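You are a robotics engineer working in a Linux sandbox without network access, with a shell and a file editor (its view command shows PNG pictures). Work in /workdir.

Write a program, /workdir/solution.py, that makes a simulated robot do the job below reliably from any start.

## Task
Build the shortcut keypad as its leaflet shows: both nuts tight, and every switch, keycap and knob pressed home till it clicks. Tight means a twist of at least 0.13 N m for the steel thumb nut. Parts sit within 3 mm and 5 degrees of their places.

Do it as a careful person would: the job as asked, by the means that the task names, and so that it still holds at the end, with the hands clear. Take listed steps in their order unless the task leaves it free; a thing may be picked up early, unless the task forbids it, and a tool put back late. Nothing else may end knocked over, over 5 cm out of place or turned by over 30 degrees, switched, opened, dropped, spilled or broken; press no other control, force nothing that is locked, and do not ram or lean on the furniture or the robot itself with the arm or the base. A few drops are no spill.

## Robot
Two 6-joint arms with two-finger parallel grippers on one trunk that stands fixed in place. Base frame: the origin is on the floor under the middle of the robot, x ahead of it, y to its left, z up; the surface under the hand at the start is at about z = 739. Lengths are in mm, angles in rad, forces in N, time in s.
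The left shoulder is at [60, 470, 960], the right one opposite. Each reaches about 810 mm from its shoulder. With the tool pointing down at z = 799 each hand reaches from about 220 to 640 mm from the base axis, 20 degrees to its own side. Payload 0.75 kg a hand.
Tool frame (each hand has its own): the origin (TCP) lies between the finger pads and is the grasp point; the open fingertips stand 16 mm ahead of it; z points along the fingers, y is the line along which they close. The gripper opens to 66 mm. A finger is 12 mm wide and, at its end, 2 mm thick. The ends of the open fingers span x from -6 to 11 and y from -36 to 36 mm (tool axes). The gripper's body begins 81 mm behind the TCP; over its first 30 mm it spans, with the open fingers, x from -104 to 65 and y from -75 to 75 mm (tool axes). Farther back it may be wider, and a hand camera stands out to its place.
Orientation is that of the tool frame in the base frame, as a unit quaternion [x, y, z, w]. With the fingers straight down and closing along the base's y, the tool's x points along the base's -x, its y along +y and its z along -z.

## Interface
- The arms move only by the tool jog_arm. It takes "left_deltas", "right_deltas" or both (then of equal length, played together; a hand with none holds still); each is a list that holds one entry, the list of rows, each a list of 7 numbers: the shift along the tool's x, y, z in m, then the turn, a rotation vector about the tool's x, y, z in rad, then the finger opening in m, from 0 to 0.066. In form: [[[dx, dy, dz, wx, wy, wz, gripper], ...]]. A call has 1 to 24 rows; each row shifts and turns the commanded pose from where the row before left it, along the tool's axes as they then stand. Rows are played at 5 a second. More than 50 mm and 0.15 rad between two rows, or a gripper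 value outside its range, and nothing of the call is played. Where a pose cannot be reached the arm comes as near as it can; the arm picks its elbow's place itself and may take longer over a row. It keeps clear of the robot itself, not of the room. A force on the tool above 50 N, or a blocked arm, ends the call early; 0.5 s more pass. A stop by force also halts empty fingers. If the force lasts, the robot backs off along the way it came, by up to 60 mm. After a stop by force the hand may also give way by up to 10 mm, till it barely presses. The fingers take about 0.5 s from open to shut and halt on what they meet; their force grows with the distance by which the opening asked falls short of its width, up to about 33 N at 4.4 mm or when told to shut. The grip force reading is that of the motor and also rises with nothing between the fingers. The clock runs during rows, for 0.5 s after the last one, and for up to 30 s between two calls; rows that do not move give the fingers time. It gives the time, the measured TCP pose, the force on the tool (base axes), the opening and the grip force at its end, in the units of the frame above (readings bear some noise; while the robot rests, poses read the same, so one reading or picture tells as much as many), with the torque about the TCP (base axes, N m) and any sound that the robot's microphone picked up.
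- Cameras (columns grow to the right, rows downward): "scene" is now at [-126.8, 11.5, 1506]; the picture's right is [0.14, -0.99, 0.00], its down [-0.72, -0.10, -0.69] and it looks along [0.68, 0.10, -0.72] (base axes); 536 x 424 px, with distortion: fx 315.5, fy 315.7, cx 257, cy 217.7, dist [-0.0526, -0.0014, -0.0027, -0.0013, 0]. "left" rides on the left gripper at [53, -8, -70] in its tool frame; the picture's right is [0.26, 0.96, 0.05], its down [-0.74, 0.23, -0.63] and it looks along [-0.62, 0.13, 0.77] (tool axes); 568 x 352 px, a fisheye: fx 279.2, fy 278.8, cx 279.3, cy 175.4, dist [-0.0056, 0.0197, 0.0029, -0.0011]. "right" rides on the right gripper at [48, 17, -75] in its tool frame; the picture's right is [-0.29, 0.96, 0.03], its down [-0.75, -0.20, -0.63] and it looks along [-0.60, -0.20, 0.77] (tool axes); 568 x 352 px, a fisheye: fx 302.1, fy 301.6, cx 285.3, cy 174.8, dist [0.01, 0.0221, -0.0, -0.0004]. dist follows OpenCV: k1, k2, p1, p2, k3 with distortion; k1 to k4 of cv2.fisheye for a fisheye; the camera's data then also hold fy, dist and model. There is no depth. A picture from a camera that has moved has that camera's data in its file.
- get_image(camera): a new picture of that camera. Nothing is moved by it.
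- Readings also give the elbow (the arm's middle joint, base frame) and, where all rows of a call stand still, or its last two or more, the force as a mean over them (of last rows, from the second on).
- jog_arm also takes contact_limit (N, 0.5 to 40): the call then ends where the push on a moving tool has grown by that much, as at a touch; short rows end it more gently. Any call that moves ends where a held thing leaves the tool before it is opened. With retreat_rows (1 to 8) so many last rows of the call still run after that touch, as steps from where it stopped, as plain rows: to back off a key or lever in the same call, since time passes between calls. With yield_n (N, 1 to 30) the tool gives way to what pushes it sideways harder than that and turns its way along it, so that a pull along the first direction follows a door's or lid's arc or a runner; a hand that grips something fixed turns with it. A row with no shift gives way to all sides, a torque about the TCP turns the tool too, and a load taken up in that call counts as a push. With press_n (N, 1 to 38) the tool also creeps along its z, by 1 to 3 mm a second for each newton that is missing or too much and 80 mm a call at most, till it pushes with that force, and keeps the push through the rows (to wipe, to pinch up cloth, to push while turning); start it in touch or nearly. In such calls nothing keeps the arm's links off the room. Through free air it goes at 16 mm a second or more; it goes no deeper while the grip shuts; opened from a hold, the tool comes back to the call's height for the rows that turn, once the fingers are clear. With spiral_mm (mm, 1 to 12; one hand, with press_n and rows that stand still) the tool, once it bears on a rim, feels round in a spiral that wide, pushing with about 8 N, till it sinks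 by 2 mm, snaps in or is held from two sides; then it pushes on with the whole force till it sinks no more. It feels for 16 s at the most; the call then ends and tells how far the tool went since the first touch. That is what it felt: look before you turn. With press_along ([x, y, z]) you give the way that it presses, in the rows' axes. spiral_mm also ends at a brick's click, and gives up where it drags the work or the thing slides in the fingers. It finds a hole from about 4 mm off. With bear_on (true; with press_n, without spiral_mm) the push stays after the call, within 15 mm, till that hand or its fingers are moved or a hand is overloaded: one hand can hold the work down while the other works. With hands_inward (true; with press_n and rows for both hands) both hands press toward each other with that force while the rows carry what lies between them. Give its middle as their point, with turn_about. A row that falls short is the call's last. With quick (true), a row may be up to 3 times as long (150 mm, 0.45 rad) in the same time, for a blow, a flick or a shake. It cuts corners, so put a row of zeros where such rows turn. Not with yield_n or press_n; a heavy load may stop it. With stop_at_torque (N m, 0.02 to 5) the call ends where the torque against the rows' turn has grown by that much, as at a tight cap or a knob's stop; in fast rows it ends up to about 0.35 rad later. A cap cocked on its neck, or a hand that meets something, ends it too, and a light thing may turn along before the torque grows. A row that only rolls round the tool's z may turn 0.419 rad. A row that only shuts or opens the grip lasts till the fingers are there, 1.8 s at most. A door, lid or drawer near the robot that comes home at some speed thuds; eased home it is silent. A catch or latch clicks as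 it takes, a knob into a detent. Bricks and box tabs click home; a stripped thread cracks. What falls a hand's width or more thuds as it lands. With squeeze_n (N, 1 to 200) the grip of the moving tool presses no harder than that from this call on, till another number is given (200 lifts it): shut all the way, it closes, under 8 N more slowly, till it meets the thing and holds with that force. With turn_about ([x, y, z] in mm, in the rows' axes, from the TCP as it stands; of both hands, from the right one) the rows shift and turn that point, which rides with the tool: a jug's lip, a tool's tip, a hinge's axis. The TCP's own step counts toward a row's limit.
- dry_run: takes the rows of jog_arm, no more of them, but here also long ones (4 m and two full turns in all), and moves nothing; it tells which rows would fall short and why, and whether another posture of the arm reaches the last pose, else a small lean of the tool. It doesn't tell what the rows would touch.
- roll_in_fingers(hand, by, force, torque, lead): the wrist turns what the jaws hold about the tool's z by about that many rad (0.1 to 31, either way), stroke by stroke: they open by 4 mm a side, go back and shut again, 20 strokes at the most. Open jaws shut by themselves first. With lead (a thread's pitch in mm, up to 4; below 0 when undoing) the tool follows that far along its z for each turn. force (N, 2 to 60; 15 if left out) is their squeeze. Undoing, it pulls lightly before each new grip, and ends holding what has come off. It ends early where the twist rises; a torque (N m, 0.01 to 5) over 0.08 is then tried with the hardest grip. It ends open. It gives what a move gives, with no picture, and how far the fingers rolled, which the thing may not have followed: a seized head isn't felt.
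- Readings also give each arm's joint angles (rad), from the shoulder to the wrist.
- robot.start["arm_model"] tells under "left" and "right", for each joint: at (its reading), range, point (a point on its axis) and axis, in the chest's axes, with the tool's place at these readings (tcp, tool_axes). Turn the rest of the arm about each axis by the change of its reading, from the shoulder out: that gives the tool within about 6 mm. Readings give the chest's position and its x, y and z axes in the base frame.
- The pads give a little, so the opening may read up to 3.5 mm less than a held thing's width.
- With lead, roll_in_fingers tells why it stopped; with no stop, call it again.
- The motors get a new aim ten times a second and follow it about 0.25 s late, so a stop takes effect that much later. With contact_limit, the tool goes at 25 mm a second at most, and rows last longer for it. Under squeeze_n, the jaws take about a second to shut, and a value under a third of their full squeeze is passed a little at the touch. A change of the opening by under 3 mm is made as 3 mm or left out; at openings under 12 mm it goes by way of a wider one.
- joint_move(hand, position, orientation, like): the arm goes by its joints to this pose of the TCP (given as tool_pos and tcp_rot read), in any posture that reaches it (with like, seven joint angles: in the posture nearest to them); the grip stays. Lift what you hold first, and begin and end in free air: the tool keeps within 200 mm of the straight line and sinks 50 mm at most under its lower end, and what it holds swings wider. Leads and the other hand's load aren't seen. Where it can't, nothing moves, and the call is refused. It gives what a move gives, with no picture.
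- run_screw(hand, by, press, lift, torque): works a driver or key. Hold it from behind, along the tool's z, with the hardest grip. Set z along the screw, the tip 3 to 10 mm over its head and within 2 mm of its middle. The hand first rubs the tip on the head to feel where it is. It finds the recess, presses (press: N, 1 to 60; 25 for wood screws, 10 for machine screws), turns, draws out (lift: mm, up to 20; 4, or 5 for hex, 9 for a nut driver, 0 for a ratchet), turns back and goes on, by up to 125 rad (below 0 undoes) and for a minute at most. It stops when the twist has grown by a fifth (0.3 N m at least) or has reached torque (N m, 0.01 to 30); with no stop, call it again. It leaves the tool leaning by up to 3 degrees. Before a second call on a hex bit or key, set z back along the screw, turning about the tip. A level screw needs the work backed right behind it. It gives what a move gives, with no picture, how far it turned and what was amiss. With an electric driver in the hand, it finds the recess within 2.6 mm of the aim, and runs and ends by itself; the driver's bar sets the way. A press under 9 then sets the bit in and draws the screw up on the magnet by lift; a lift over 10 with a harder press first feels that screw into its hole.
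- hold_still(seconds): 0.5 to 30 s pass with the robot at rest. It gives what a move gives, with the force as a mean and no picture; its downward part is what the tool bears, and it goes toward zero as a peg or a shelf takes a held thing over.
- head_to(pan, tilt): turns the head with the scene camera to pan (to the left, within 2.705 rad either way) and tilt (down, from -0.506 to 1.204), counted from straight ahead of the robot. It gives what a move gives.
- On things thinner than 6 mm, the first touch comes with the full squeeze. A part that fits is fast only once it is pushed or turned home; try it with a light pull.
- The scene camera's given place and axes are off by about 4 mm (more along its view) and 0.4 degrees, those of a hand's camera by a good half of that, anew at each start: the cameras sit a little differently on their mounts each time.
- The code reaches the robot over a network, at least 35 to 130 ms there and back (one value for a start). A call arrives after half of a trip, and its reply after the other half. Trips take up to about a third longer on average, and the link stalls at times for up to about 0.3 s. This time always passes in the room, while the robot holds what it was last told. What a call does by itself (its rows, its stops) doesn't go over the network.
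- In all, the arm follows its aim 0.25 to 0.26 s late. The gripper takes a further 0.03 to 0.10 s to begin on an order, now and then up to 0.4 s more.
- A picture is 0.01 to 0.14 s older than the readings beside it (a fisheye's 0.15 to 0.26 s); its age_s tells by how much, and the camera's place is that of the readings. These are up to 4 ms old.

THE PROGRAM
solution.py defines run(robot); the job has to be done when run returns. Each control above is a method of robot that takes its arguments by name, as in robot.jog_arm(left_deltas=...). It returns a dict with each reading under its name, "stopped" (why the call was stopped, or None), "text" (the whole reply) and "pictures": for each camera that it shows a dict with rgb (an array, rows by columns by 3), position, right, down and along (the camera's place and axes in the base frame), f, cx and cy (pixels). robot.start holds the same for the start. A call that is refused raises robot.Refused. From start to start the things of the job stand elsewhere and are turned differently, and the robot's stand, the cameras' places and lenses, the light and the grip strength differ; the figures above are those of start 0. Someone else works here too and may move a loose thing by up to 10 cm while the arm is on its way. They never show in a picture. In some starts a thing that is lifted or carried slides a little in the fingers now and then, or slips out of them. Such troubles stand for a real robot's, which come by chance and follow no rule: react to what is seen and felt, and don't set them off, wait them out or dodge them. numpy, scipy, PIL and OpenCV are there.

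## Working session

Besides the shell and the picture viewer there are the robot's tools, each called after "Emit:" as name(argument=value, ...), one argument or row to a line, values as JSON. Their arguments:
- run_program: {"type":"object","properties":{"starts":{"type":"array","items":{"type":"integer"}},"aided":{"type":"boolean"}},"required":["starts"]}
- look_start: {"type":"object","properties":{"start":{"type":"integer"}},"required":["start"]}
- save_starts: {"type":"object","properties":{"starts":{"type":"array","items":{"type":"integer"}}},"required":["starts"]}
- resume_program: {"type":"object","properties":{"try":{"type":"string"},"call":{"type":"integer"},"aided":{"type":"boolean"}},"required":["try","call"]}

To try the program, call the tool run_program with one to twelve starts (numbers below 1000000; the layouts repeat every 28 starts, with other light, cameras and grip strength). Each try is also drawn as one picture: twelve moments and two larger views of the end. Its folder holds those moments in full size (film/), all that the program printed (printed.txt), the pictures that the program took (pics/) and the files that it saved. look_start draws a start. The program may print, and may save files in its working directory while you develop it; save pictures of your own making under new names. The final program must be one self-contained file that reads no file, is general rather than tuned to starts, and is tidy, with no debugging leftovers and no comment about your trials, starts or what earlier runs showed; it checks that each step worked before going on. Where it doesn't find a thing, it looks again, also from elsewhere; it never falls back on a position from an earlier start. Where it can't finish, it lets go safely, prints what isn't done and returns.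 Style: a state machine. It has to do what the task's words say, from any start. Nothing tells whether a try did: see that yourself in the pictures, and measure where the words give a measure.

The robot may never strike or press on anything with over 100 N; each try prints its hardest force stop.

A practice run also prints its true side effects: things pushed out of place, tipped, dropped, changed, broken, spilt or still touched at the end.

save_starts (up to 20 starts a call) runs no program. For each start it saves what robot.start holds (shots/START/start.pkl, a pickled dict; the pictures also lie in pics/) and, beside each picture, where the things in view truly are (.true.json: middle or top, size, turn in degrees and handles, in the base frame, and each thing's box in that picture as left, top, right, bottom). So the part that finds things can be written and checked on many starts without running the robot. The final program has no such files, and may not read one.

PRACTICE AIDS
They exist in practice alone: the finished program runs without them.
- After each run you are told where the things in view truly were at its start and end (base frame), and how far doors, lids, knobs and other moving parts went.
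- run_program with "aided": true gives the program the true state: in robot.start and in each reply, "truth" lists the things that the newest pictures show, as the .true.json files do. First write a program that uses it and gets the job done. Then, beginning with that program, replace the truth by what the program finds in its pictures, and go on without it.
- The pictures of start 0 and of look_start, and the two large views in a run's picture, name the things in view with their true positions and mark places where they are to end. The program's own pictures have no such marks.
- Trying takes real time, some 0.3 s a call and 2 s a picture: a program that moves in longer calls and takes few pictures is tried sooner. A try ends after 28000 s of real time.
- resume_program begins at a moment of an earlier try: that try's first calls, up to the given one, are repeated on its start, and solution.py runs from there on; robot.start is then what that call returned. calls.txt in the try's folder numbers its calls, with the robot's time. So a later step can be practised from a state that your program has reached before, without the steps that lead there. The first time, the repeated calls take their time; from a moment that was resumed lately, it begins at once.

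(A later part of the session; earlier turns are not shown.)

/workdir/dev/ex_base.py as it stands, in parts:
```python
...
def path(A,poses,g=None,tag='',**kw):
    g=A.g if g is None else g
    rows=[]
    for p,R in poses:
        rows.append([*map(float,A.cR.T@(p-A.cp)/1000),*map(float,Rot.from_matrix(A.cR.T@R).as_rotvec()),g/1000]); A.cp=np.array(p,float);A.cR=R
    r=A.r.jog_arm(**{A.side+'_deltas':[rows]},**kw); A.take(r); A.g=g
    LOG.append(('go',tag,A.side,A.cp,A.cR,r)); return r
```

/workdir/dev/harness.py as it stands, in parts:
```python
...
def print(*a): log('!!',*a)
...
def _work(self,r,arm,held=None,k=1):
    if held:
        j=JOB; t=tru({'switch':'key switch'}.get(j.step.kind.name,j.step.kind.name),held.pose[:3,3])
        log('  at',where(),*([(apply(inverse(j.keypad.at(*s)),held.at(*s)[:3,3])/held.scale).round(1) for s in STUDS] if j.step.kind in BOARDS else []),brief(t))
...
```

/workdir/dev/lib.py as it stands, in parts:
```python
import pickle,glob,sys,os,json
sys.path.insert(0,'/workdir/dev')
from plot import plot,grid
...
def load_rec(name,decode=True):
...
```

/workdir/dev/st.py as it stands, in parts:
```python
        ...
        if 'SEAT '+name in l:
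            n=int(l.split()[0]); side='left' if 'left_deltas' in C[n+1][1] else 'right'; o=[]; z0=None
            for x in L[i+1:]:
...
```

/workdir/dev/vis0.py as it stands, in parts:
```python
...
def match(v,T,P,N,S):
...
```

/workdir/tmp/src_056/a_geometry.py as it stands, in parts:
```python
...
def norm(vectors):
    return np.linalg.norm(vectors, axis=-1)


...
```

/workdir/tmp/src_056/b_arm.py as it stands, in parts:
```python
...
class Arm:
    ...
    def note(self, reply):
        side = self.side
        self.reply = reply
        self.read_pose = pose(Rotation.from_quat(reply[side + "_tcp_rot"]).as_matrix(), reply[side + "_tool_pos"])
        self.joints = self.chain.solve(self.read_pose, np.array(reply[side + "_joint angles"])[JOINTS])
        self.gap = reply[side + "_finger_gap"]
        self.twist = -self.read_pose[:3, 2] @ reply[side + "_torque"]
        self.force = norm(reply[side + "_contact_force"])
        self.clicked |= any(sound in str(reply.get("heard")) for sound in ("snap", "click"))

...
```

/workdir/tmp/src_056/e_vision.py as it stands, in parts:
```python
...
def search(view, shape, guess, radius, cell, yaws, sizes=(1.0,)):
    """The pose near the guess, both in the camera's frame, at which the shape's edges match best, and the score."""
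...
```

```bash
cd /workdir && cat > dev/drops.py <<'E'
import sys,glob,re; sys.path.insert(0,'/workdir/dev')
from lib import *
for f in sorted(g for a in sys.argv[1:] for g in glob.glob('/workdir/runs/%s*/out.txt'%a)):
    run=f.split('/')[-2]; L=open(f).read().split('\n'); ev=[]; st=''; plan=''
    for l in L:
        w=l.split()
        if len(w)>2 and w[2].isupper() and w[2]!='PLAN': st=w[2]
        if len(w)>2 and w[2]=='PLAN': plan=re.search(r'lean \S+',l).group(0)
        m=re.match(r'(\d+) t\d+ !! (.*?): .*(left the tool|has slipped)',l)
        if m and st not in('TIGHTEN',): ev.append((int(m.group(1)),m.group(2),st,plan))
    if not ev: continue
    C={r['n']:(n,kw,r) for n,kw,r in load_rec(run,False) if isinstance(r,dict)}
    for n,name,st,plan in ev:
        k=max(m for m in C if m<=n and C[m][0]=='jog_arm'); side='left' if 'left_deltas' in C[k][1] else 'right'; p=np.array(C[k][2][side+'_tool_pos'])
        key={'sw':'key switch','ke':'keycap','kn':'knob','th':'nut','ci':'circuit'}[name[:2]] if 'plate' not in name else 'plate'
        held=None; tl=[]
        for m in range(n-6,n):
            r=C.get(m,[0,0,{}])[2]
            if side+'_tool_pos' in r:
                for t in r.get('truth') or []:
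                    if key in t['name'] and np.linalg.norm(np.subtract(t['centre'],r[side+'_tool_pos']))<32: held=t['name']; tl.append(t['tilt'])
        end=[t for m in range(n+2,n+60) if m in C for t in C[m][2].get('truth') or [] if t['name']==held]
        d=min([np.linalg.norm(t['centre'][:2]-p[:2]) for t in end[:2]] or [-1])
        print(run,n,name,st,plan,'z%.0f'%p[2],'tilts',tl[-4:],'flew %.0f'%d,'end tilt',end and end[0]['tilt'])
E
python3 dev/drops.py 043 044 047 048 051 053 056
```

```text
043_start38 848 switch 5 CARRY lean 0.10 z815 tilts [0, 0, 0] flew 63 end tilt 101
044_start30 1849 knob 2 PRESS lean 0.40 z769 tilts [] flew -1 end tilt []
044_start33 180 circuit board CARRY lean -0.30 z819 tilts [] flew -1 end tilt []
044_start38 245 keycap 6 SET_DOWN lean -0.10 z814 tilts [0, 0, 1, 2] flew 108 end tilt 90
048_start42 1027 switch 6 PICK lean 0.10 z779 tilts [0, 0, 0, 0] flew 51 end tilt 36
048_start43 226 circuit board CARRY lean 0.29 z804 tilts [] flew -1 end tilt []
048_start45 770 switch 6 CARRY lean -0.10 z822 tilts [0, 0, 0, 0] flew 154 end tilt 36
051_start51 552 switch 3 CARRY lean 0.00 z815 tilts [0, 0, 0, 0] flew 120 end tilt 101
051_start53 298 keycap 2 SET_DOWN lean 0.50 z770 tilts [0, 0, 0, 1] flew -1 end tilt []
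051_start53 1010 switch 3 CARRY lean -0.20 z819 tilts [] flew -1 end tilt []
051_start56 834 thumb nut 2 RECOVER lean -0.00 z778 tilts [0, 0, 0, 0] flew 24 end tilt 0
056_start65 519 switch 1 SET_DOWN lean -0.30 z808 tilts [0, 0, 30, 5] flew 420 end tilt 134
056_start84 980 switch 5 CARRY lean -0.20 z821 tilts [0, 0, 0, 0] flew 113 end tilt 101
056_start96 724 switch 2 SET_DOWN lean -0.70 z810 tilts [123, 123, 123, 123] flew 141 end tilt 76
```

```bash
cd /workdir && wc -l src/*.py
```

```text
   133 src/a_geometry.py
   361 src/b_arm.py
    98 src/c_shapes.py
   141 src/d_parts.py
   194 src/e_vision.py
    41 src/e_vision2.py
   124 src/f_things.py
   262 src/f_world.py
   230 src/g_cell.py
   678 src/h_job.py
  2262 total
```

```bash
cd /workdir && sed -n 1,420p src/h_job.py
```

```text
# ---------------------------------------------------------------- planning

LEANS = np.arange(-0.7, 0.85, 0.1)
TIGHT = 0.13       # N m
PLAINLY = 0.75     # a thing that is less unlike a part than this is plainly that part


def grasps(lie, scale, to_fit):
    """The tool's poses in a part's frame with which it can be taken as it lies, each with its cost."""
    leans = [0.0] if to_fit and lie.kind is NUT else LEANS
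    skews = [0.0] if to_fit or lie.symmetry == ROUND else (0.0, 0.4, -0.4, 0.8, -0.8)
    tapered = lie.stands and lie.kind in COLOURED       # then leaning fingers touch it with their lower corners
    for skew, hold, lean in itertools.product(skews, lie.holds, leans):
        corner = np.clip(10 * lean, -3.5, 3.5) * tapered
        yield (0.8 * abs(lean) * to_fit + 2.5 * abs(skew) + norm(hold[:2, 3]) / 400,
               resized(hold, scale) @ placed(hand(skew, lean), PINCH + [corner, 0, 0], (4 - abs(corner)) * abs(np.sin(lean)) * UP))


def resting_places(lie, scale, spots, taker):
    """The poses in which a part can be put down, each with its cost. A tipped one is best taken again from its side."""
    for (cost, rest), (rank, spot) in itertools.product(lie.righted(), enumerate(spots)):
        for at in turned(pose(position=spot), ROUND):
            target = at @ resized(rest, scale)
            yield cost + 0.05 * rank + 0.7 * abs(target[:2, 2] @ unit(spot - taker.chain.shoulder)[:2]), target


def plan_carry(cell, arm, lie, frame, targets, on_keypad):
    """The cheapest way for an arm to bring a part from its frame to one of the targets: cost, arm, source, grasp, target."""
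    room, kind, scale = cell.room, lie.kind, cell.estimate.scale
    hull = hand_points(opening_for(kind))
    sources = [turn @ resized(lie.pose, scale) for turn in turned(frame, lie.symmetry)]
    best = (np.inf, arm, None, None, None)

    def cost(tool, on_bench):
        strain = arm.chain.strain(tool) + 0.5 * np.arccos(np.clip(-tool[2, 2], -1, 1)) ** 2
        if strain == np.inf:
            return strain
        if on_bench:
            return strain + room.hindrance(tool, hull) + cell.blocked_near(tool)
        if kind is NUT:         # the wrist must have room to turn it
            strain += 0.1 * abs(arm.chain.unfold(tool)[2] - 2.2)
        if kind is KEYCAP:      # a finger barely fits between two of them
            strain += 0.5 * abs(tool[:3, 1] @ cell.keypad.pose[:3, 0])
        return strain + (room.intrusion(apply(tool, hull)) / 8) ** 2

    for holding, grasp in grasps(lie, scale, on_keypad):
        taking, source = cheapest((holding + cost(source @ grasp, True), source) for source in sources)
        if taking < best[0]:
            putting, target = cheapest((cost(target @ grasp, not on_keypad) + extra, target) for extra, target in targets)
            best = cheapest([best, (taking + putting, arm, source, grasp, target)])
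    return best


def opening_for(kind):
    return min(kind.width + 13, WIDE)


def plan_sweep(cell, arm, middle):
    """The cheapest way to sweep a part into the open with the shut fingertips: cost, the tool's pose behind it, the shift."""
    shut, wide, bearing = hand_points(0), hand_points(35), heading(middle - arm.chain.shoulder)
    best = (np.inf, None, None)
    for lean, yaw, roll, way in itertools.product(np.arange(0, 1.1, 0.08), spaced(1.6, 0.2), spaced(np.pi / 2, np.pi / 2),
                                                  circle(2, 0)):
        turn = hand(bearing + yaw, lean) @ rot_z(roll)
        tool, cost = placed(turn, PINCH - [np.clip(25 * turn[2, 0], -4.5, 4.5), 0, 0], middle - 14 * way), 1 + turn[2, 2]
        for distance, hull in ((0, shut), (30, shut), (60, wide)):
            cost += arm.chain.strain(shifted(tool, distance * way))
            if cost < best[0]:
                cost += cell.room.hindrance(shifted(tool, distance * way), hull) + cell.blocked_near(tool)
        best = cheapest([best, (cost, tool, 60 * way)])
    return best


def plan_pull(cell, arm, pegs, floor, goal):
    """The cheapest way for an arm to hold the keypad by one of these pegs on its way: cost, arm, the tool's pose on the keypad."""
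    keypad, hull, options = cell.keypad, hand_points(22), []
    for peg, yaw, lean in itertools.product(pegs, spaced(0.6, 0.2), np.arange(0.1, 0.86, 0.05)):
        bearing = heading(keypad.at(*peg)[:3, 3] - arm.chain.shoulder) - yaw_of(keypad.pose)
        hold = placed(hand(bearing + yaw, lean), PINCH + [2, 0, 0], np.r_[peg, floor + 0.5 + 3 * np.sin(lean)] * keypad.scale)
        options.append((lean + sum(arm.chain.strain(tool) + cell.room.intrusion(apply(tool, hull)) / 10
                                   for tool in (keypad.pose @ hold, goal @ hold)), arm, hold))
    return cheapest(options)


def plan_keypad(cell, parts):
    """The best place for the keypad that it can be slid to, the area that it sweeps, and the parts in its way."""
    room, frame = cell.room, cell.keypad.pose
    blocked = room.cluttered.copy()
    for board in cell.boards.values():
        room.paint(blocked, cell.outline(board.pose, 12), 1)
    room.paint(blocked, cell.outline(frame, 7), 0)
    askew, options = wrap(np.pi / 2 - yaw_of(frame), np.pi), []
    for x, y, turn in itertools.product(range(-140, 50, 10), range(-160, 170, 10), (0, askew)):
        goal = level(frame[:3, 3] + [x, y, 0], yaw_of(frame) + turn)
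        studs = apply(goal, np.c_[STUDS, [0, 0]] * cell.estimate.scale)
        cost = room.intrusion(studs + 150 * UP, 110) / 10 + max(0.0, 380 - goal[0, 3]) / 50
        for arm, stud in zip(cell.arms, sorted(studs, key=lambda stud: -stud[1])):
            to_stud, to_middle = norm((np.array([stud, goal[:3, 3]]) - arm.chain.shoulder)[:, :2]) - arm.chain.reach
            cost += max(0.0, to_stud + 45) / 40 + max(0.0, to_stud + 22) / 5 + max(0.0, to_middle) / 120
        swept, in_way = np.vstack([cell.outline(frame, 4), cell.outline(goal, 26)]), []
        if x or y or turn:
            hull = cv2.convexHull(swept[:, :2].astype(np.float32))
            in_way = [part for part in parts if cv2.pointPolygonTest(hull, part.position[:2].tolist(), True) > -8]
            cost += 0.3 + np.hypot(x, y) / 1000 + 0.1 * abs(turn) + 0.2 * len(in_way)
        options.append((cost, goal, swept, in_way))
    best = (np.inf,)
    for cost, goal, swept, in_way in sorted(options, key=lambda option: option[0]):
        if cost < best[0]:
            path = room.paint(0 * blocked, np.vstack([cell.outline(frame, 0), cell.outline(goal, 6)]), 1)
            best = cheapest([best, (cost + cv2.sumElems(path * blocked)[0] / 60, goal, swept, in_way)])
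    return best[1:]


# ---------------------------------------------------------------- the job

class State(enum.Enum):
    LOOK_ROUND = enum.auto()
    SURVEY = enum.auto()
    CHOOSE = enum.auto()
    MAKE_ROOM = enum.auto()
    SLIDE = enum.auto()
    FIND = enum.auto()
    PLAN = enum.auto()
    SWEEP = enum.auto()
    PICK = enum.auto()
    SET_DOWN = enum.auto()
    CARRY = enum.auto()
    THREAD = enum.auto()
    SEAT = enum.auto()
    START_THREAD = enum.auto()
    TIGHTEN = enum.auto()
    ROCK = enum.auto()
    PRESS = enum.auto()
    PUSH_HOME = enum.auto()
    CHECK = enum.auto()
    TICK_OFF = enum.auto()
    RECOVER = enum.auto()
    FINISH = enum.auto()


class Step:
    """One part that has to go to one place."""

    def __init__(self, kind, number):
        self.kind, self.number, self.place = kind, number, kind.places[number]
        self.setbacks, self.pushes, self.placed, self.fast = 0, 0, False, kind in BOARDS
        self.others = None      # the bench's cells where other things were while its part was plainly seen

    @property
    def tolerance(self):
        """How unlike its part a thing may look and still be tried; it grows while nothing better is found."""
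        return min(0.85 + 0.11 * self.setbacks, 1.5)

    def __str__(self):
        return self.kind.name + (f" {self.number + 1}" if len(self.kind.places) > 1 else "")


class Job:
    """The state machine. Each state is the method of its name, which gives the next state."""

    PATIENCE = 10

    def __init__(self, robot):
        self.cell = Cell(robot)
        self.keypad, self.room = self.cell.keypad, self.cell.room
        self.steps = [Step(kind, number) for kind in BOARDS + SMALL_PARTS for number in range(len(kind.places))]
        self.step = self.steps[0]       # the step whose part is being handled
        self.fitted = []                # the small parts' steps that are done
        self.state = State.LOOK_ROUND
        self.arm = self.thing = self.sighting = self.grasp = self.source = self.target = None
        self.goal = self.kept_free = self.placed_for = None
        self.direct = False

    def run(self):
        while self.state:
            try:
                self.state = getattr(self, self.state.name.lower())()
            except (Trouble, self.cell.robot.Refused, ValueError, cv2.error) as trouble:
                print(f"{self.step}: {trouble}")
                self.step.setbacks += 1
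                self.state = self.state and (State.RECOVER if self.step.setbacks < self.PATIENCE + 3 else State.FINISH)

    def loose_parts(self):
        """Which sighting is the part of which step."""
        steps, sightings = [step for step in self.steps if step.kind in SMALL_PARTS], self.cell.sightings
        costs = [[self.unlike(sighting, step) + norm(sighting.position - self.keypad.at(*step.place)[:3, 3]) / 5000
                  for sighting in sightings] + [step.tolerance + 0.3] * len(steps) for step in steps]
        return {steps[i]: sightings[j] for i, j in zip(*linear_sum_assignment(costs)) if j < len(sightings)}

    def unlike(self, sighting, step):
        """How unlikely it is that this is the loose part for that step."""
        fitted = [self.keypad.at(*done.place)[:3, 3] for done in self.fitted if done.kind in (step.kind, sighting.best.lie.kind)]
        other = step.others is not None and step.others[tuple(self.room.cells(sighting.position)[::-1])]
        return (sighting.unlike(step) + 9 * any(map(sighting.is_at, fitted)) + 0.5 * other
                + 0.2 * sum(map(sighting.is_at, self.cell.misses)))

    def may_be_mistaken(self, parts):
        """Whether this step's part could as well be that of another colour, which has not been plainly seen."""
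        step, sighting = self.step, parts[self.step]
        unseen = [other for other in self.steps if other not in parts or self.unlike(parts[other], other) > PLAINLY]
        return step.kind in COLOURED and any(sighting.unlike(other) < sighting.unlike(step) + 0.5
                                             for other in unseen if other.kind is step.kind and other is not step)

    def seat_pose(self, height):
        """The tool's pose with which the held part is over its place, at this height."""
        return self.keypad.at(*self.step.place, height) @ self.target @ inverse(self.thing.frame)

    def height_of(self, point):
        return apply(inverse(self.keypad.pose), point)[2] / self.keypad.scale

    def holding(self):
        return self.arm.opening == 0 and -5 < self.arm.gap - self.step.kind.width * self.keypad.scale < (2.5 if self.direct else 9)

    def look_at_seat(self):
        if not self.holding():
            raise Trouble("it has slipped")
        self.cell.look_at_work(self.arm, self.thing)

    def let_go(self, rise=35.0):
        frame = self.thing.pose
        self.arm.release()
        self.thing.relocate(frame, [1, 1, 1, 0.02, 0.02, 0.01])
        self.arm.move(raised(self.arm.tool, rise), step=10, free=False)

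    def note_obstacles(self):
        cell, keypad = self.cell, self.keypad
        tops = [circle(8, KNOB.rim, *at) for at in SHAFTS] + [circle(5, NUT.rim, *at) for at in STUDS]
        tops += [square(step.kind.width, step.kind.home + step.kind.height, *step.place) for step in self.fitted]
        self.room.set_known([cell.outline(keypad.pose, 2, 18), cell.outline(keypad.pose, -4, PLATE_TOP - 1)]
                            + [apply(keypad.pose, top * keypad.scale) for top in tops]
                            + [cell.outline(board.pose, -2, 8) for board in cell.boards.values() if board is not self.thing]
                            + [circle(25, 15) + part.position for part in self.loose_parts().values() if part is not self.sighting])

    def look_round(self):
        self.cell.look_from_above()
        return State.SURVEY

    def survey(self):
        cell = self.cell
        cell.survey(self.step.kind in SMALL_PARTS)
        parts = self.loose_parts()
        self.room.discount([cell.outline(thing.pose, 9) for thing in (self.keypad, *cell.boards.values())]
                           + [circle(36, 0) + part.position for part in parts.values()])
        others = self.room.taken_up([apply(self.keypad.at(*at), circle(18, 0)) for at in SHAFTS])
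        for step, part in parts.items():
            if self.unlike(part, step) < PLAINLY:
                step.others = others
        return State.CHOOSE

    def choose(self):
        if not self.steps or self.step.setbacks >= self.PATIENCE and self.step in self.steps:
            return State.FINISH
        self.step, self.kept_free = self.steps[0], None
        return State.MAKE_ROOM if self.step.kind in (CIRCUIT_BOARD, NUT) and self.placed_for is not self.step.kind else State.FIND

    def make_room(self):
        """The keypad has to stand where both arms reach it; parts in its way are put aside first."""
        frame, parts = self.keypad.pose, self.loose_parts()
        self.goal, swept, in_way = plan_keypad(self.cell, parts.values())
        near = max(norm((frame[:3, 3] - arm.chain.shoulder)[:2]) for arm in self.cell.arms) < 660
        if norm(self.goal - frame).max() < 0.02 or near and self.step.kind in BOARDS:
            self.placed_for = self.step.kind
            return State.FIND
        if not in_way:
            return State.SLIDE
        self.step, self.kept_free = next(step for step in parts if parts[step] in in_way), swept
        return State.FIND

    def slide(self):
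        """The hands slide the keypad over the bench by its studs; if they can't reach both, one takes a post in its middle."""
        cell, keypad, bare = self.cell, self.keypad, CIRCUIT_BOARD in self.cell.boards
        pulls = [plan_pull(cell, arm, [stud], CIRCUIT_BOARD.home if bare else PLATE_TOP, self.goal)
                 for arm, stud in zip(cell.arms, sorted(STUDS, key=lambda stud: -keypad.at(*stud)[1, 3]))]
        if any(cost > 8 for cost, _, _ in pulls):
            pegs, floor = (POSTS[:4], BASE_TOP) if bare else (SHAFTS, PLATE_TOP + 4)
            pulls = [cheapest(plan_pull(cell, arm, pegs, floor, self.goal) for arm in cell.arms)]
        if pulls[0][0] == np.inf:
            raise Trouble("no hand gets at the keypad")
        arms, holds = list(zip(*pulls))[1:]
        cell.park(arms[0].partner)
        for arm, hold in zip(arms, holds):
            cell.go(arm, raised(keypad.pose @ hold, 25), opening=22)
            cell.look_at_work(arm)
            arm.move(keypad.pose @ hold, step=8, free=False)
            arm.settle(keypad.pose @ hold, PINCH, 1.0, 0.8, 4)
            arm.grip(0)
        start, count = keypad.pose, 18
        shift, turn = self.goal[:3, 3] - start[:3, 3], wrap(yaw_of(self.goal) - yaw_of(start))
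        path = [level(start[:3, 3] + share * shift, yaw_of(start) + share * turn) for share in np.arange(1, count + 1) / count]
        arms[0].jog(*([row for aim in arm.aims_along(frame @ hold for frame in path)[0] for row in arm.rows_to(aim, 0)]
                      for arm, hold in zip(arms, holds)))
        for arm in arms:
            arm.grip(22)
            arm.move(cell.cruising(arm, arm.tool), step=12, free=False)
        keypad.frame = self.goal
        keypad.loosen(8 * cell.NUDGE)
        cell.locate(keypad)
        if norm(keypad.pose[:3, 3] - self.goal[:3, 3]) > 15:
            raise Trouble("the keypad did not come along")
        return State.CHOOSE

    def find(self):
        """Looks closely at the part. Colours are told apart best once all parts of the kind have been seen."""
        if self.step.kind in BOARDS:
            self.cell.locate(self.cell.boards[self.step.kind])
            return State.PLAN
        inspected = []
        while (sighting := (parts := self.loose_parts()).get(self.step)) and len(inspected) < 6:
            if sighting in inspected:
                doubtful = self.unlike(sighting, self.step) > self.step.tolerance
                if doubtful or self.kept_free is None and self.step.setbacks < 4 and self.may_be_mistaken(parts):
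                    break
                self.sighting = sighting
                return State.PLAN
            inspected.append(self.cell.inspect(sighting.position))
        self.step.setbacks += 1.5
        return State.SURVEY

    def plan(self):
        """A part goes straight to its place if it can; else it is first set down upright where that is easy."""
        cell, step, kind = self.cell, self.step, self.step.kind
        if kind in BOARDS:
            self.thing, self.sighting = cell.boards[kind], None
            lie, frame = kind.lies[0], self.thing.pose
        else:
            self.thing = cell.part
            lie, frame = self.sighting.matches[kind].lie, self.sighting.matches[kind].frame
            if frame[2, 3] < self.room.bench + 3:
                frame = raised(frame, 0.7 * (self.room.bench - frame[2, 3]))
        self.note_obstacles()
        seat, options = self.keypad.at(*step.place, kind.rim), []
        for arm in cell.arms:
            if self.kept_free is None and lie.stands:
                options.append((*plan_carry(cell, arm, lie, frame, [(0.0, at) for at in turned(seat, kind.symmetry)], True), True))
        fitter, least = cell.nearest_arm(seat[:3, 3]), min((option[0] for option in options), default=np.inf)
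        for arm in cell.arms:
            detour = (0.9 if kind is SWITCH else 0.45) + (0.5 if arm is fitter else 1.0) * step.setbacks
            if kind in SMALL_PARTS and min((option[0] for option in options), default=np.inf) > detour:
                targets = resting_places(lie, cell.estimate.scale, self.room.free_spots(arm, fitter, self.kept_free), fitter)
                cost, *way = plan_carry(cell, arm, lie, frame, list(targets), False)
                options.append((cost + detour, *way, False))
                least = min(least, cost)
        _, self.arm, source, self.grasp, target, self.direct = cheapest(options)
        if kind in SMALL_PARTS:
            self.thing.shape = kind.shape
            self.thing.relocate(frame @ resized(lie.pose, self.keypad.scale) if source is None else source,
                                [1.5, 1.5, 2.0, *[0.04 if lie.tip else 0.003] * 2, 0.05 * (kind.symmetry != ROUND) + 0.001])
            if kind is NUT and lie.stands and norm((frame - seat)[:2, 3]) < 4:      # it may have caught the thread
                step.placed = True
                return State.TIGHTEN
            if least > 4 + 0.5 * step.setbacks and not cell.covers(self.keypad, frame[:3, 3]):
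                return State.SWEEP
        if least > 12:
            raise Trouble("no hand gets at it")
        self.target = inverse(seat) @ target if self.direct else target
        return State.PICK

    def sweep(self):
        """Sweeps a part that the open fingers can't get round into the open."""
        cell, thing = self.cell, self.thing
        arm = self.arm = cell.nearest_arm(thing.pose[:3, 3])
        middle = apply(thing.pose, thing.shape.points.mean(0) * thing.scale)
        cost, tool, shift = plan_sweep(cell, arm, middle)
        if cost > 12:
            raise Trouble("no hand gets at it")
        cell.blocked.append(tool)       # a second time, another way is tried
        cell.travel(arm, raised(tool @ pose(position=-15 * UP), 20), opening=0)
        arm.move(raised(tool, 10), step=6, free=False)
        arm.settle(raised(tool, 10), PINCH, 1.0, 1.5)
        arm.rub(PINCH, [raised(tool, 5), *arm.chain.between(tool, shifted(tool, shift), 3)], 2)
        arm.move(raised(arm.tool, 35), step=10, free=False)
        cell.inspect(middle)
        cell.inspect(middle + 0.8 * shift)
        self.step.setbacks += 1
        return State.CHOOSE

    def pick(self):
        cell, arm, thing, kind = self.cell, self.arm, self.thing, self.step.kind

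        def correct():
            return thing.watch(cell.look(arm), [0.3, 0.3, 0.2, 0, 0, 0], support=0.4, in_view=0.2)

        cell.travel(arm, raised(thing.pose @ self.grasp, 45), opening=opening_for(kind))
        seen = correct()
        arm.move(raised(thing.pose @ self.grasp, 22), step=12)
        if not correct() and not seen:
            cell.misses.append(thing.pose[:3, 3])
            raise Trouble("it is no longer there")
        arm.settle(raised(thing.pose @ self.grasp, 22), aside=2.0, height=4.0, tries=3)
        arm.move(raised(thing.pose @ self.grasp, 0.5), step=8, free=False)
        correct()
        tool = thing.pose @ self.grasp
        if arm.miss(tool, PINCH)[2] > -8:
            arm.settle(tool, aside=1.2, height=0.9, tries=8, across=0.4 if kind is SWITCH else 1.2)
        if norm(arm.miss(tool, PINCH)[:3]) > 2.8 + (0 if self.direct else self.step.setbacks):
            cell.blocked.append(tool)
            raise Trouble("the hand does not get down to it")
        self.source, frame = thing.pose, inverse(arm.tool) @ thing.pose
        arm.grip(0)
        if not self.holding():
            cell.misses.append(thing.pose[:3, 3])
            raise Trouble("the fingers missed it")
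        thing.relocate(shifted(frame, [0, -apply(frame, self.grasp[:3, 3])[1], 0]), [0.8, 0.8, 0.8, 0.025, 0.025, 0.025], arm)
        if self.sighting:
            cell.forget(self.sighting.position)
        arm.move(raised(arm.tool, 25), step=10, free=False)
        if kind in SMALL_PARTS:
            cell.look_at_work(arm, thing, False)
        return State.CARRY if self.direct else State.SET_DOWN

    def set_down(self):
        cell, arm, thing = self.cell, self.arm, self.thing
        cell.travel(arm, raised(self.target @ inverse(thing.frame), 15))
        cell.look_at_work(arm, thing, False)
        tool, point = self.target @ inverse(thing.frame), thing.frame[:3, 3]
        arm.move(raised(tool, 3), step=5)
        arm.peck(tool, point, 3)
        position = thing.pose[:3, 3]
        self.let_go()
        if self.step.kind in SMALL_PARTS:
```

```bash
cd /workdir && sed -n 420,680p src/h_job.py
```

```text
        if self.step.kind in SMALL_PARTS:
            cell.inspect(position)
        self.step.setbacks += 0.5
        return State.RECOVER if self.target is self.source else State.CHOOSE

    def viewing_shift(self):
        """How far beside its place a board is best held for the camera to see the keypad past it."""
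        arm, keypad, hull, view = self.arm, self.keypad, hand_points(WIDE), self.cell.look_at_work(self.arm, self.thing, False)

        def cost(shift):
            tool = arm.chain.pulled_in(shifted(self.seat_pose(self.step.kind.rim + 20), shift))
            shown = view.share_shown(inverse(tool @ arm.mount) @ keypad.pose, keypad.shape.points * keypad.scale)
            return (min(arm.chain.strain(tool), 3) + self.room.intrusion(apply(tool, hull)) + norm(shift) / 30) / 20 - shown

        return min((keypad.pose[:3, 1] * across for across in spaced(60, 20)), key=cost)

    def carry(self):
        cell, arm, kind = self.cell, self.arm, self.step.kind
        aside = self.viewing_shift() if kind in BOARDS else 0
        cell.travel(arm, shifted(self.seat_pose(kind.rim + 26), aside))
        cell.look_at_work(arm, self.thing)
        arm.move(shifted(self.seat_pose(kind.rim + (18 if kind in BOARDS else 9)), aside), step=12)
        self.look_at_seat()
        return State.THREAD if kind in BOARDS else State.START_THREAD if kind is NUT else State.SEAT

    def thread(self):
        """Brings a board's holes onto the studs, the one that the camera sees first."""
        cell, arm, board, keypad, kind = self.cell, self.arm, self.thing, self.keypad, self.step.kind
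        near, far = sorted(STUDS, key=lambda stud: apply(board.frame, np.r_[stud, 0])[0])
        hole = np.r_[near, 0] * keypad.scale

        def over(height):
            dip = pose(rot([0, 0.022 * np.sign(near[0]), 0]))
            return keypad.at(*near, height) @ dip @ pose(position=-hole) @ inverse(board.frame)

        def height(stud):
            return self.height_of(board.at(*stud)[:3, 3])

        arm.move(over(kind.rim + 16), step=12)
        arm.settle(over(kind.rim + 16), apply(board.frame, hole), 1.5, 4.0, 3)
        arm.move(over(kind.rim + 5), step=6)
        arm.settle(over(kind.rim + 5), apply(board.frame, hole), 0.7, 3.0, 4)
        for attempt in range(6):
            cell.look_at_work(arm, board, False)
            way = (-1) ** attempt
            if height(near) > kind.rim - 1.8:
                arm.feel_about(over(kind.rim), apply(board.frame, hole), 3 + 0.3 * attempt, 0.014, 0.012 * way)
            elif height(far) > kind.rim - 2.5:
                arm.feel_about(raised(arm.tool, kind.rim - height(far)), PINCH, 2, 0.004, 0, 0.035 * way)
            else:
                break
        else:
            raise Trouble("it does not go onto the studs")
        keypad.frame = level(np.r_[board.pose[:2, 3], keypad.frame[2, 3]], yaw_of(board.pose))
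        arm.move(self.seat_pose(kind.home), step=2, free=False)
        self.step.placed = True
        self.let_go(60)
        keypad.loosen(4 * cell.NUDGE)
        return State.CHECK

    def seat_by_touch(self, touch):
        """The tool's pose on the rim, where the held part seemed to be at this height: that tells the depth that the camera can't."""
        arm, rim = self.arm, self.step.kind.rim
        sight = unit(arm.tool[:3, :3] @ (self.thing.frame[:3, 3] - arm.mount[:3, 3]))
        return shifted(self.seat_pose(touch), np.clip(rim - touch, -3, 3) * sight * [0.8, 0.8, 0])

    def seat(self):
        """Touches down beside the seat, then feels for it until the part sinks deeper than there."""
        arm, kind = self.arm, self.step.kind
        point, arm.clicked = self.thing.frame[:3, 3], False
        highest = kind.rim + (1.5 if kind is SWITCH else 6)       # any higher, a switch stands on its peg

        def height(joints):
            return min(self.height_of(apply(arm.true_forward(joints)[0], point)), highest)

        for beside in ([0, 3.2, 0], [0, -3.6, 0], [3.6, 0, 0]):
            arm.peck(shifted(self.seat_pose(kind.rim), self.keypad.pose[:3, :3] @ beside), point, 5 if kind is SWITCH else 3)
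            on_rim, bias = arm.joints, np.zeros(3)
            for attempt in range(5):
                self.look_at_seat()
                on_rim = max(on_rim, arm.joints, key=height)
                target, sunk = self.seat_by_touch(height(on_rim)), height(on_rim) - height(arm.joints)
                if arm.clicked or sunk > 1.15 and norm(arm.miss(target, point)[:2]) < 2:
                    self.step.placed = True
                    return State.ROCK if kind is SWITCH and sunk < 2.8 and not arm.clicked else State.PRESS
                arm.peck(shifted(target, bias), point, 3)
                bias[:2] = np.clip(bias[:2] + 0.6 * arm.miss(target, point)[:2], -3, 3)
                if height(on_rim) - height(arm.joints) < 1.8 and self.holding():
                    arm.feel_about(target, point, 3, 0.010, 0.008 * (-1) ** attempt)
            arm.move(raised(arm.tool, 10), step=5, free=False)
        raise Trouble("it does not sink into its seat")

    def rock(self):
        """A switch that stays high stands on its peg; tilting it brings the peg over the circuit board's hole."""
        self.arm.rock(apply(self.thing.frame, 4.5 * UP), 0.13, 7)
        return State.PRESS

    def press_till_click(self, point, most):
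        arm, start, force = self.arm, self.arm.tool, 2
        while not arm.clicked and force < most and arm.force < 43 + 2 * self.step.setbacks and norm(arm.miss(start, point)[:2]) < 5:
            force += 6 if force < 26 else 4
            arm.press(point, force - 2, force)
        arm.press(point, *np.geomspace(force, 1, 4)[1:])

    def press(self):
        self.press_till_click(self.thing.frame[:3, 3], 26)
        self.let_go()
        return State.CHECK

    def fingertips_on(self, arm, spot, leans):
        """Sets the shut fingertips on a spot of the keypad, and gives their point that touches it."""
        hull, position = hand_points(0), self.keypad.at(*spot)[:3, 3]
        bearing = heading(position - arm.chain.shoulder)
        tools = [(lean, placed(hand(bearing + yaw, lean), PINCH, position)) for yaw in spaced(0.8, 0.4) for lean in leans]
        _, lean, tool = cheapest((arm.chain.strain(tool) + 0.8 * lean + self.room.intrusion(apply(tool, hull)), lean, tool)
                                 for lean, tool in tools)
        self.cell.go(arm, raised(tool, 14), opening=0)
        self.cell.look_at_work(arm)
        point = PINCH + [min(25 * lean, 4.5), 0, 0]
        tool = placed(tool[:3, :3], point, self.keypad.at(*spot)[:3, 3])
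        arm.move(raised(tool, 3), step=6)
        arm.settle(raised(tool, 3), point, 0.8, 1.5)
        arm.peck(tool, point, 3)
        return point

    def push_home(self):
        """Pushes the part down with the shut fingertips; a switch is rocked first, so that its peg finds the board's hole."""
        arm = self.arm = self.cell.nearest_arm(self.thing.pose[:3, 3])
        top, arm.clicked = self.height_of(self.thing.pose[:3, 3]) + self.step.kind.height, False
        self.cell.park(arm.partner)
        point = self.fingertips_on(arm, (*self.step.place, top), np.arange(0, 0.8, 0.1))
        if self.step.kind is SWITCH:
            arm.feel_about(arm.tool, point, 4, 0.008, 0.008)
        self.press_till_click(point, 42)
        arm.move(raised(arm.tool, 35), step=10, free=False)
        if not arm.clicked:
            self.step.pushes += 1
            self.step.placed = self.step.pushes % 2 == 1       # after every second push in vain it is taken out again
            raise Trouble("it did not click")
        return State.TICK_OFF

    def start_thread(self):
        """Feels the nut onto its stud and gives it a first turn. It may catch at once, so it is not taken away again."""
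        arm, point = self.arm, self.thing.frame[:3, 3]
        target, self.step.placed = self.seat_pose(NUT.rim), True
        for attempt in range(5):
            arm.peck(target, point, 3)
            arm.feel_about(target, point, 3, 0.010, 0.008 * (-1) ** attempt)
            self.cell.look_at_work(arm, self.thing)
            target = self.seat_by_touch(self.height_of(self.thing.pose[:3, 3]) + 0.7)
            if norm(arm.miss(target, point)[:2]) < 1.1 + 0.3 * attempt:
                break
        arm.roll(arm.roll_left)
        self.let_go()
        return State.CHECK

    def tighten(self):
        """Runs the nut down stroke by stroke, while the other hand keeps the keypad from turning along."""
        cell, keypad, place = self.cell, self.keypad, self.step.place
        arm = self.arm = cell.nearest_arm(keypad.at(*place)[:3, 3])
        point, height = np.array([1.0, 0.0, PINCH[2]]), self.height_of(self.thing.pose[:3, 3])
        turn = hand(heading(keypad.at(*place)[:3, 3] - arm.chain.shoulder) + ROLL)
        rolled, firm = 0.0, 0

        def hold():
            return placed(turn, point, keypad.at(*place, max(height - 0.08 * rolled, NUT.home) + 2.2)[:3, 3])

        cell.park(arm)
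        arm.partner.press(self.fingertips_on(arm.partner, (-0.72 * place[0], 6, PLATE_TOP), np.arange(0.4, 0.8, 0.1)), 6, 14)
        cell.go(arm, raised(hold(), 18), opening=26)
        cell.look_at_work(arm)
        arm.move(hold(), step=8)
        while firm < 4 and rolled < 55:
            stride = 0.2 if firm else 0.4 if arm.twist > 0.1 or height < NUT.home + 1.5 else 0.8
            if arm.opening == 0 and arm.roll_left < stride - 0.2:
                arm.grip(26)
                arm.roll(arm.roll_left - 2 * ROLL)
            if arm.opening:
                arm.settle(hold(), point, 1.0, 1.0, 4)
                arm.grip(0)
            if not self.holding():
                raise Trouble("the fingers have come off it")
            arm.roll(stride)
            rolled += stride
            firm += sum(arm.twist > twist for twist in (TIGHT + 0.04, TIGHT + 0.11))
            self.step.fast = firm >= 3
        arm.grip(26)
        for each in (arm, arm.partner):
            each.move(cell.cruising(each, each.tool), step=10, free=False)
        if not self.step.fast:
            raise Trouble("it does not get tight")
        return State.CHECK

    def check(self):
        """A part that has clicked is home; for the others two looks tell whether they sit at their place."""
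        cell, keypad, thing, step, kind = self.cell, self.keypad, self.thing, self.step, self.step.kind
        if self.arm.clicked and kind in (SWITCH, KEYCAP, KNOB):
            return State.TICK_OFF

        def nearest_place():
            return np.r_[step.place, np.clip(self.height_of(thing.pose[:3, 3]), kind.home, kind.home if step.fast else kind.rim - 1.5)]

        bare, place = keypad.shape, nearest_place()
        views = [cell.view_of(keypad.at(*place)[:3, 3], 190 if kind in BOARDS else 150, turn, 0.1, arm=self.arm)
                 for turn in (-0.6, 0.6)]
        keypad.shape, thing.shape = union(bare, kind.shape.at(*place)), kind.shape.behind(bare.at(*-place))
        seen = [keypad.watch(view, cell.NUDGE, support=0.4, in_view=0.1) for view in views]
        thing.relocate(keypad.at(*place), [1.0, 1.0, 2.5, 0.03, 0.03, 0.03])
        seen += [thing.track(view, 0.4) for view in views]
        keypad.shape, thing.shape = bare, kind.shape
        corners = thing.scale * kind.shape.points
        misses = apply(inverse(keypad.at(*nearest_place())) @ thing.pose, corners) - corners
        if sum(seen) < 3 or norm(misses / [2.5, 2.5, 5]).max() > 1:
            step.placed, step.fast = False, kind in BOARDS
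            raise Trouble("it does not sit at its place")
        return State.TICK_OFF if step.fast else State.TIGHTEN if kind is NUT else State.PUSH_HOME

    def tick_off(self):
        step, kind = self.step, self.step.kind
        self.keypad.shape = union(self.keypad.shape, kind.shape.at(*step.place, kind.home))
        self.steps.remove(step)
        if not self.cell.boards.pop(kind, None):
            self.fitted.append(step)
        return State.SURVEY if kind is PLATE else State.CHOOSE

    def recover(self):
        """Frees the hands and makes sure of the keypad; a part that is still held goes back to where it lay."""
        cell, held = self.cell, self.thing and self.thing.holder and self.holding() and not self.step.placed
        for arm in cell.arms:
            if not (held and arm is self.arm):
                arm.grip(max(arm.opening, arm.gap + 7))
            arm.move(cell.cruising(arm, arm.tool), step=10, free=False)
        if held:
            self.target = self.source if self.direct else self.target
            return State.SET_DOWN
        if self.thing and self.thing.holder:
            self.thing.relocate(self.thing.pose, cell.SLIP)
        if len(cell.palettes) < 2:
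            return State.LOOK_ROUND
        cell.locate(self.keypad)
        self.placed_for = None
        if self.step.placed:
            return State.CHECK if self.step in self.steps else State.CHOOSE
        if self.sighting and self.sighting not in cell.sightings:
            self.sighting = None
            cell.inspect(self.thing.pose[:3, 3])
        return State.CHOOSE

    def finish(self):
        if self.steps:
            print("Not done:", ", ".join(map(str, self.steps)))
        self.state = None
        for arm in self.cell.arms:
            arm.grip(max(arm.opening, arm.gap + 7))
            self.cell.park(arm)


def run(robot):
    Job(robot).run()
```

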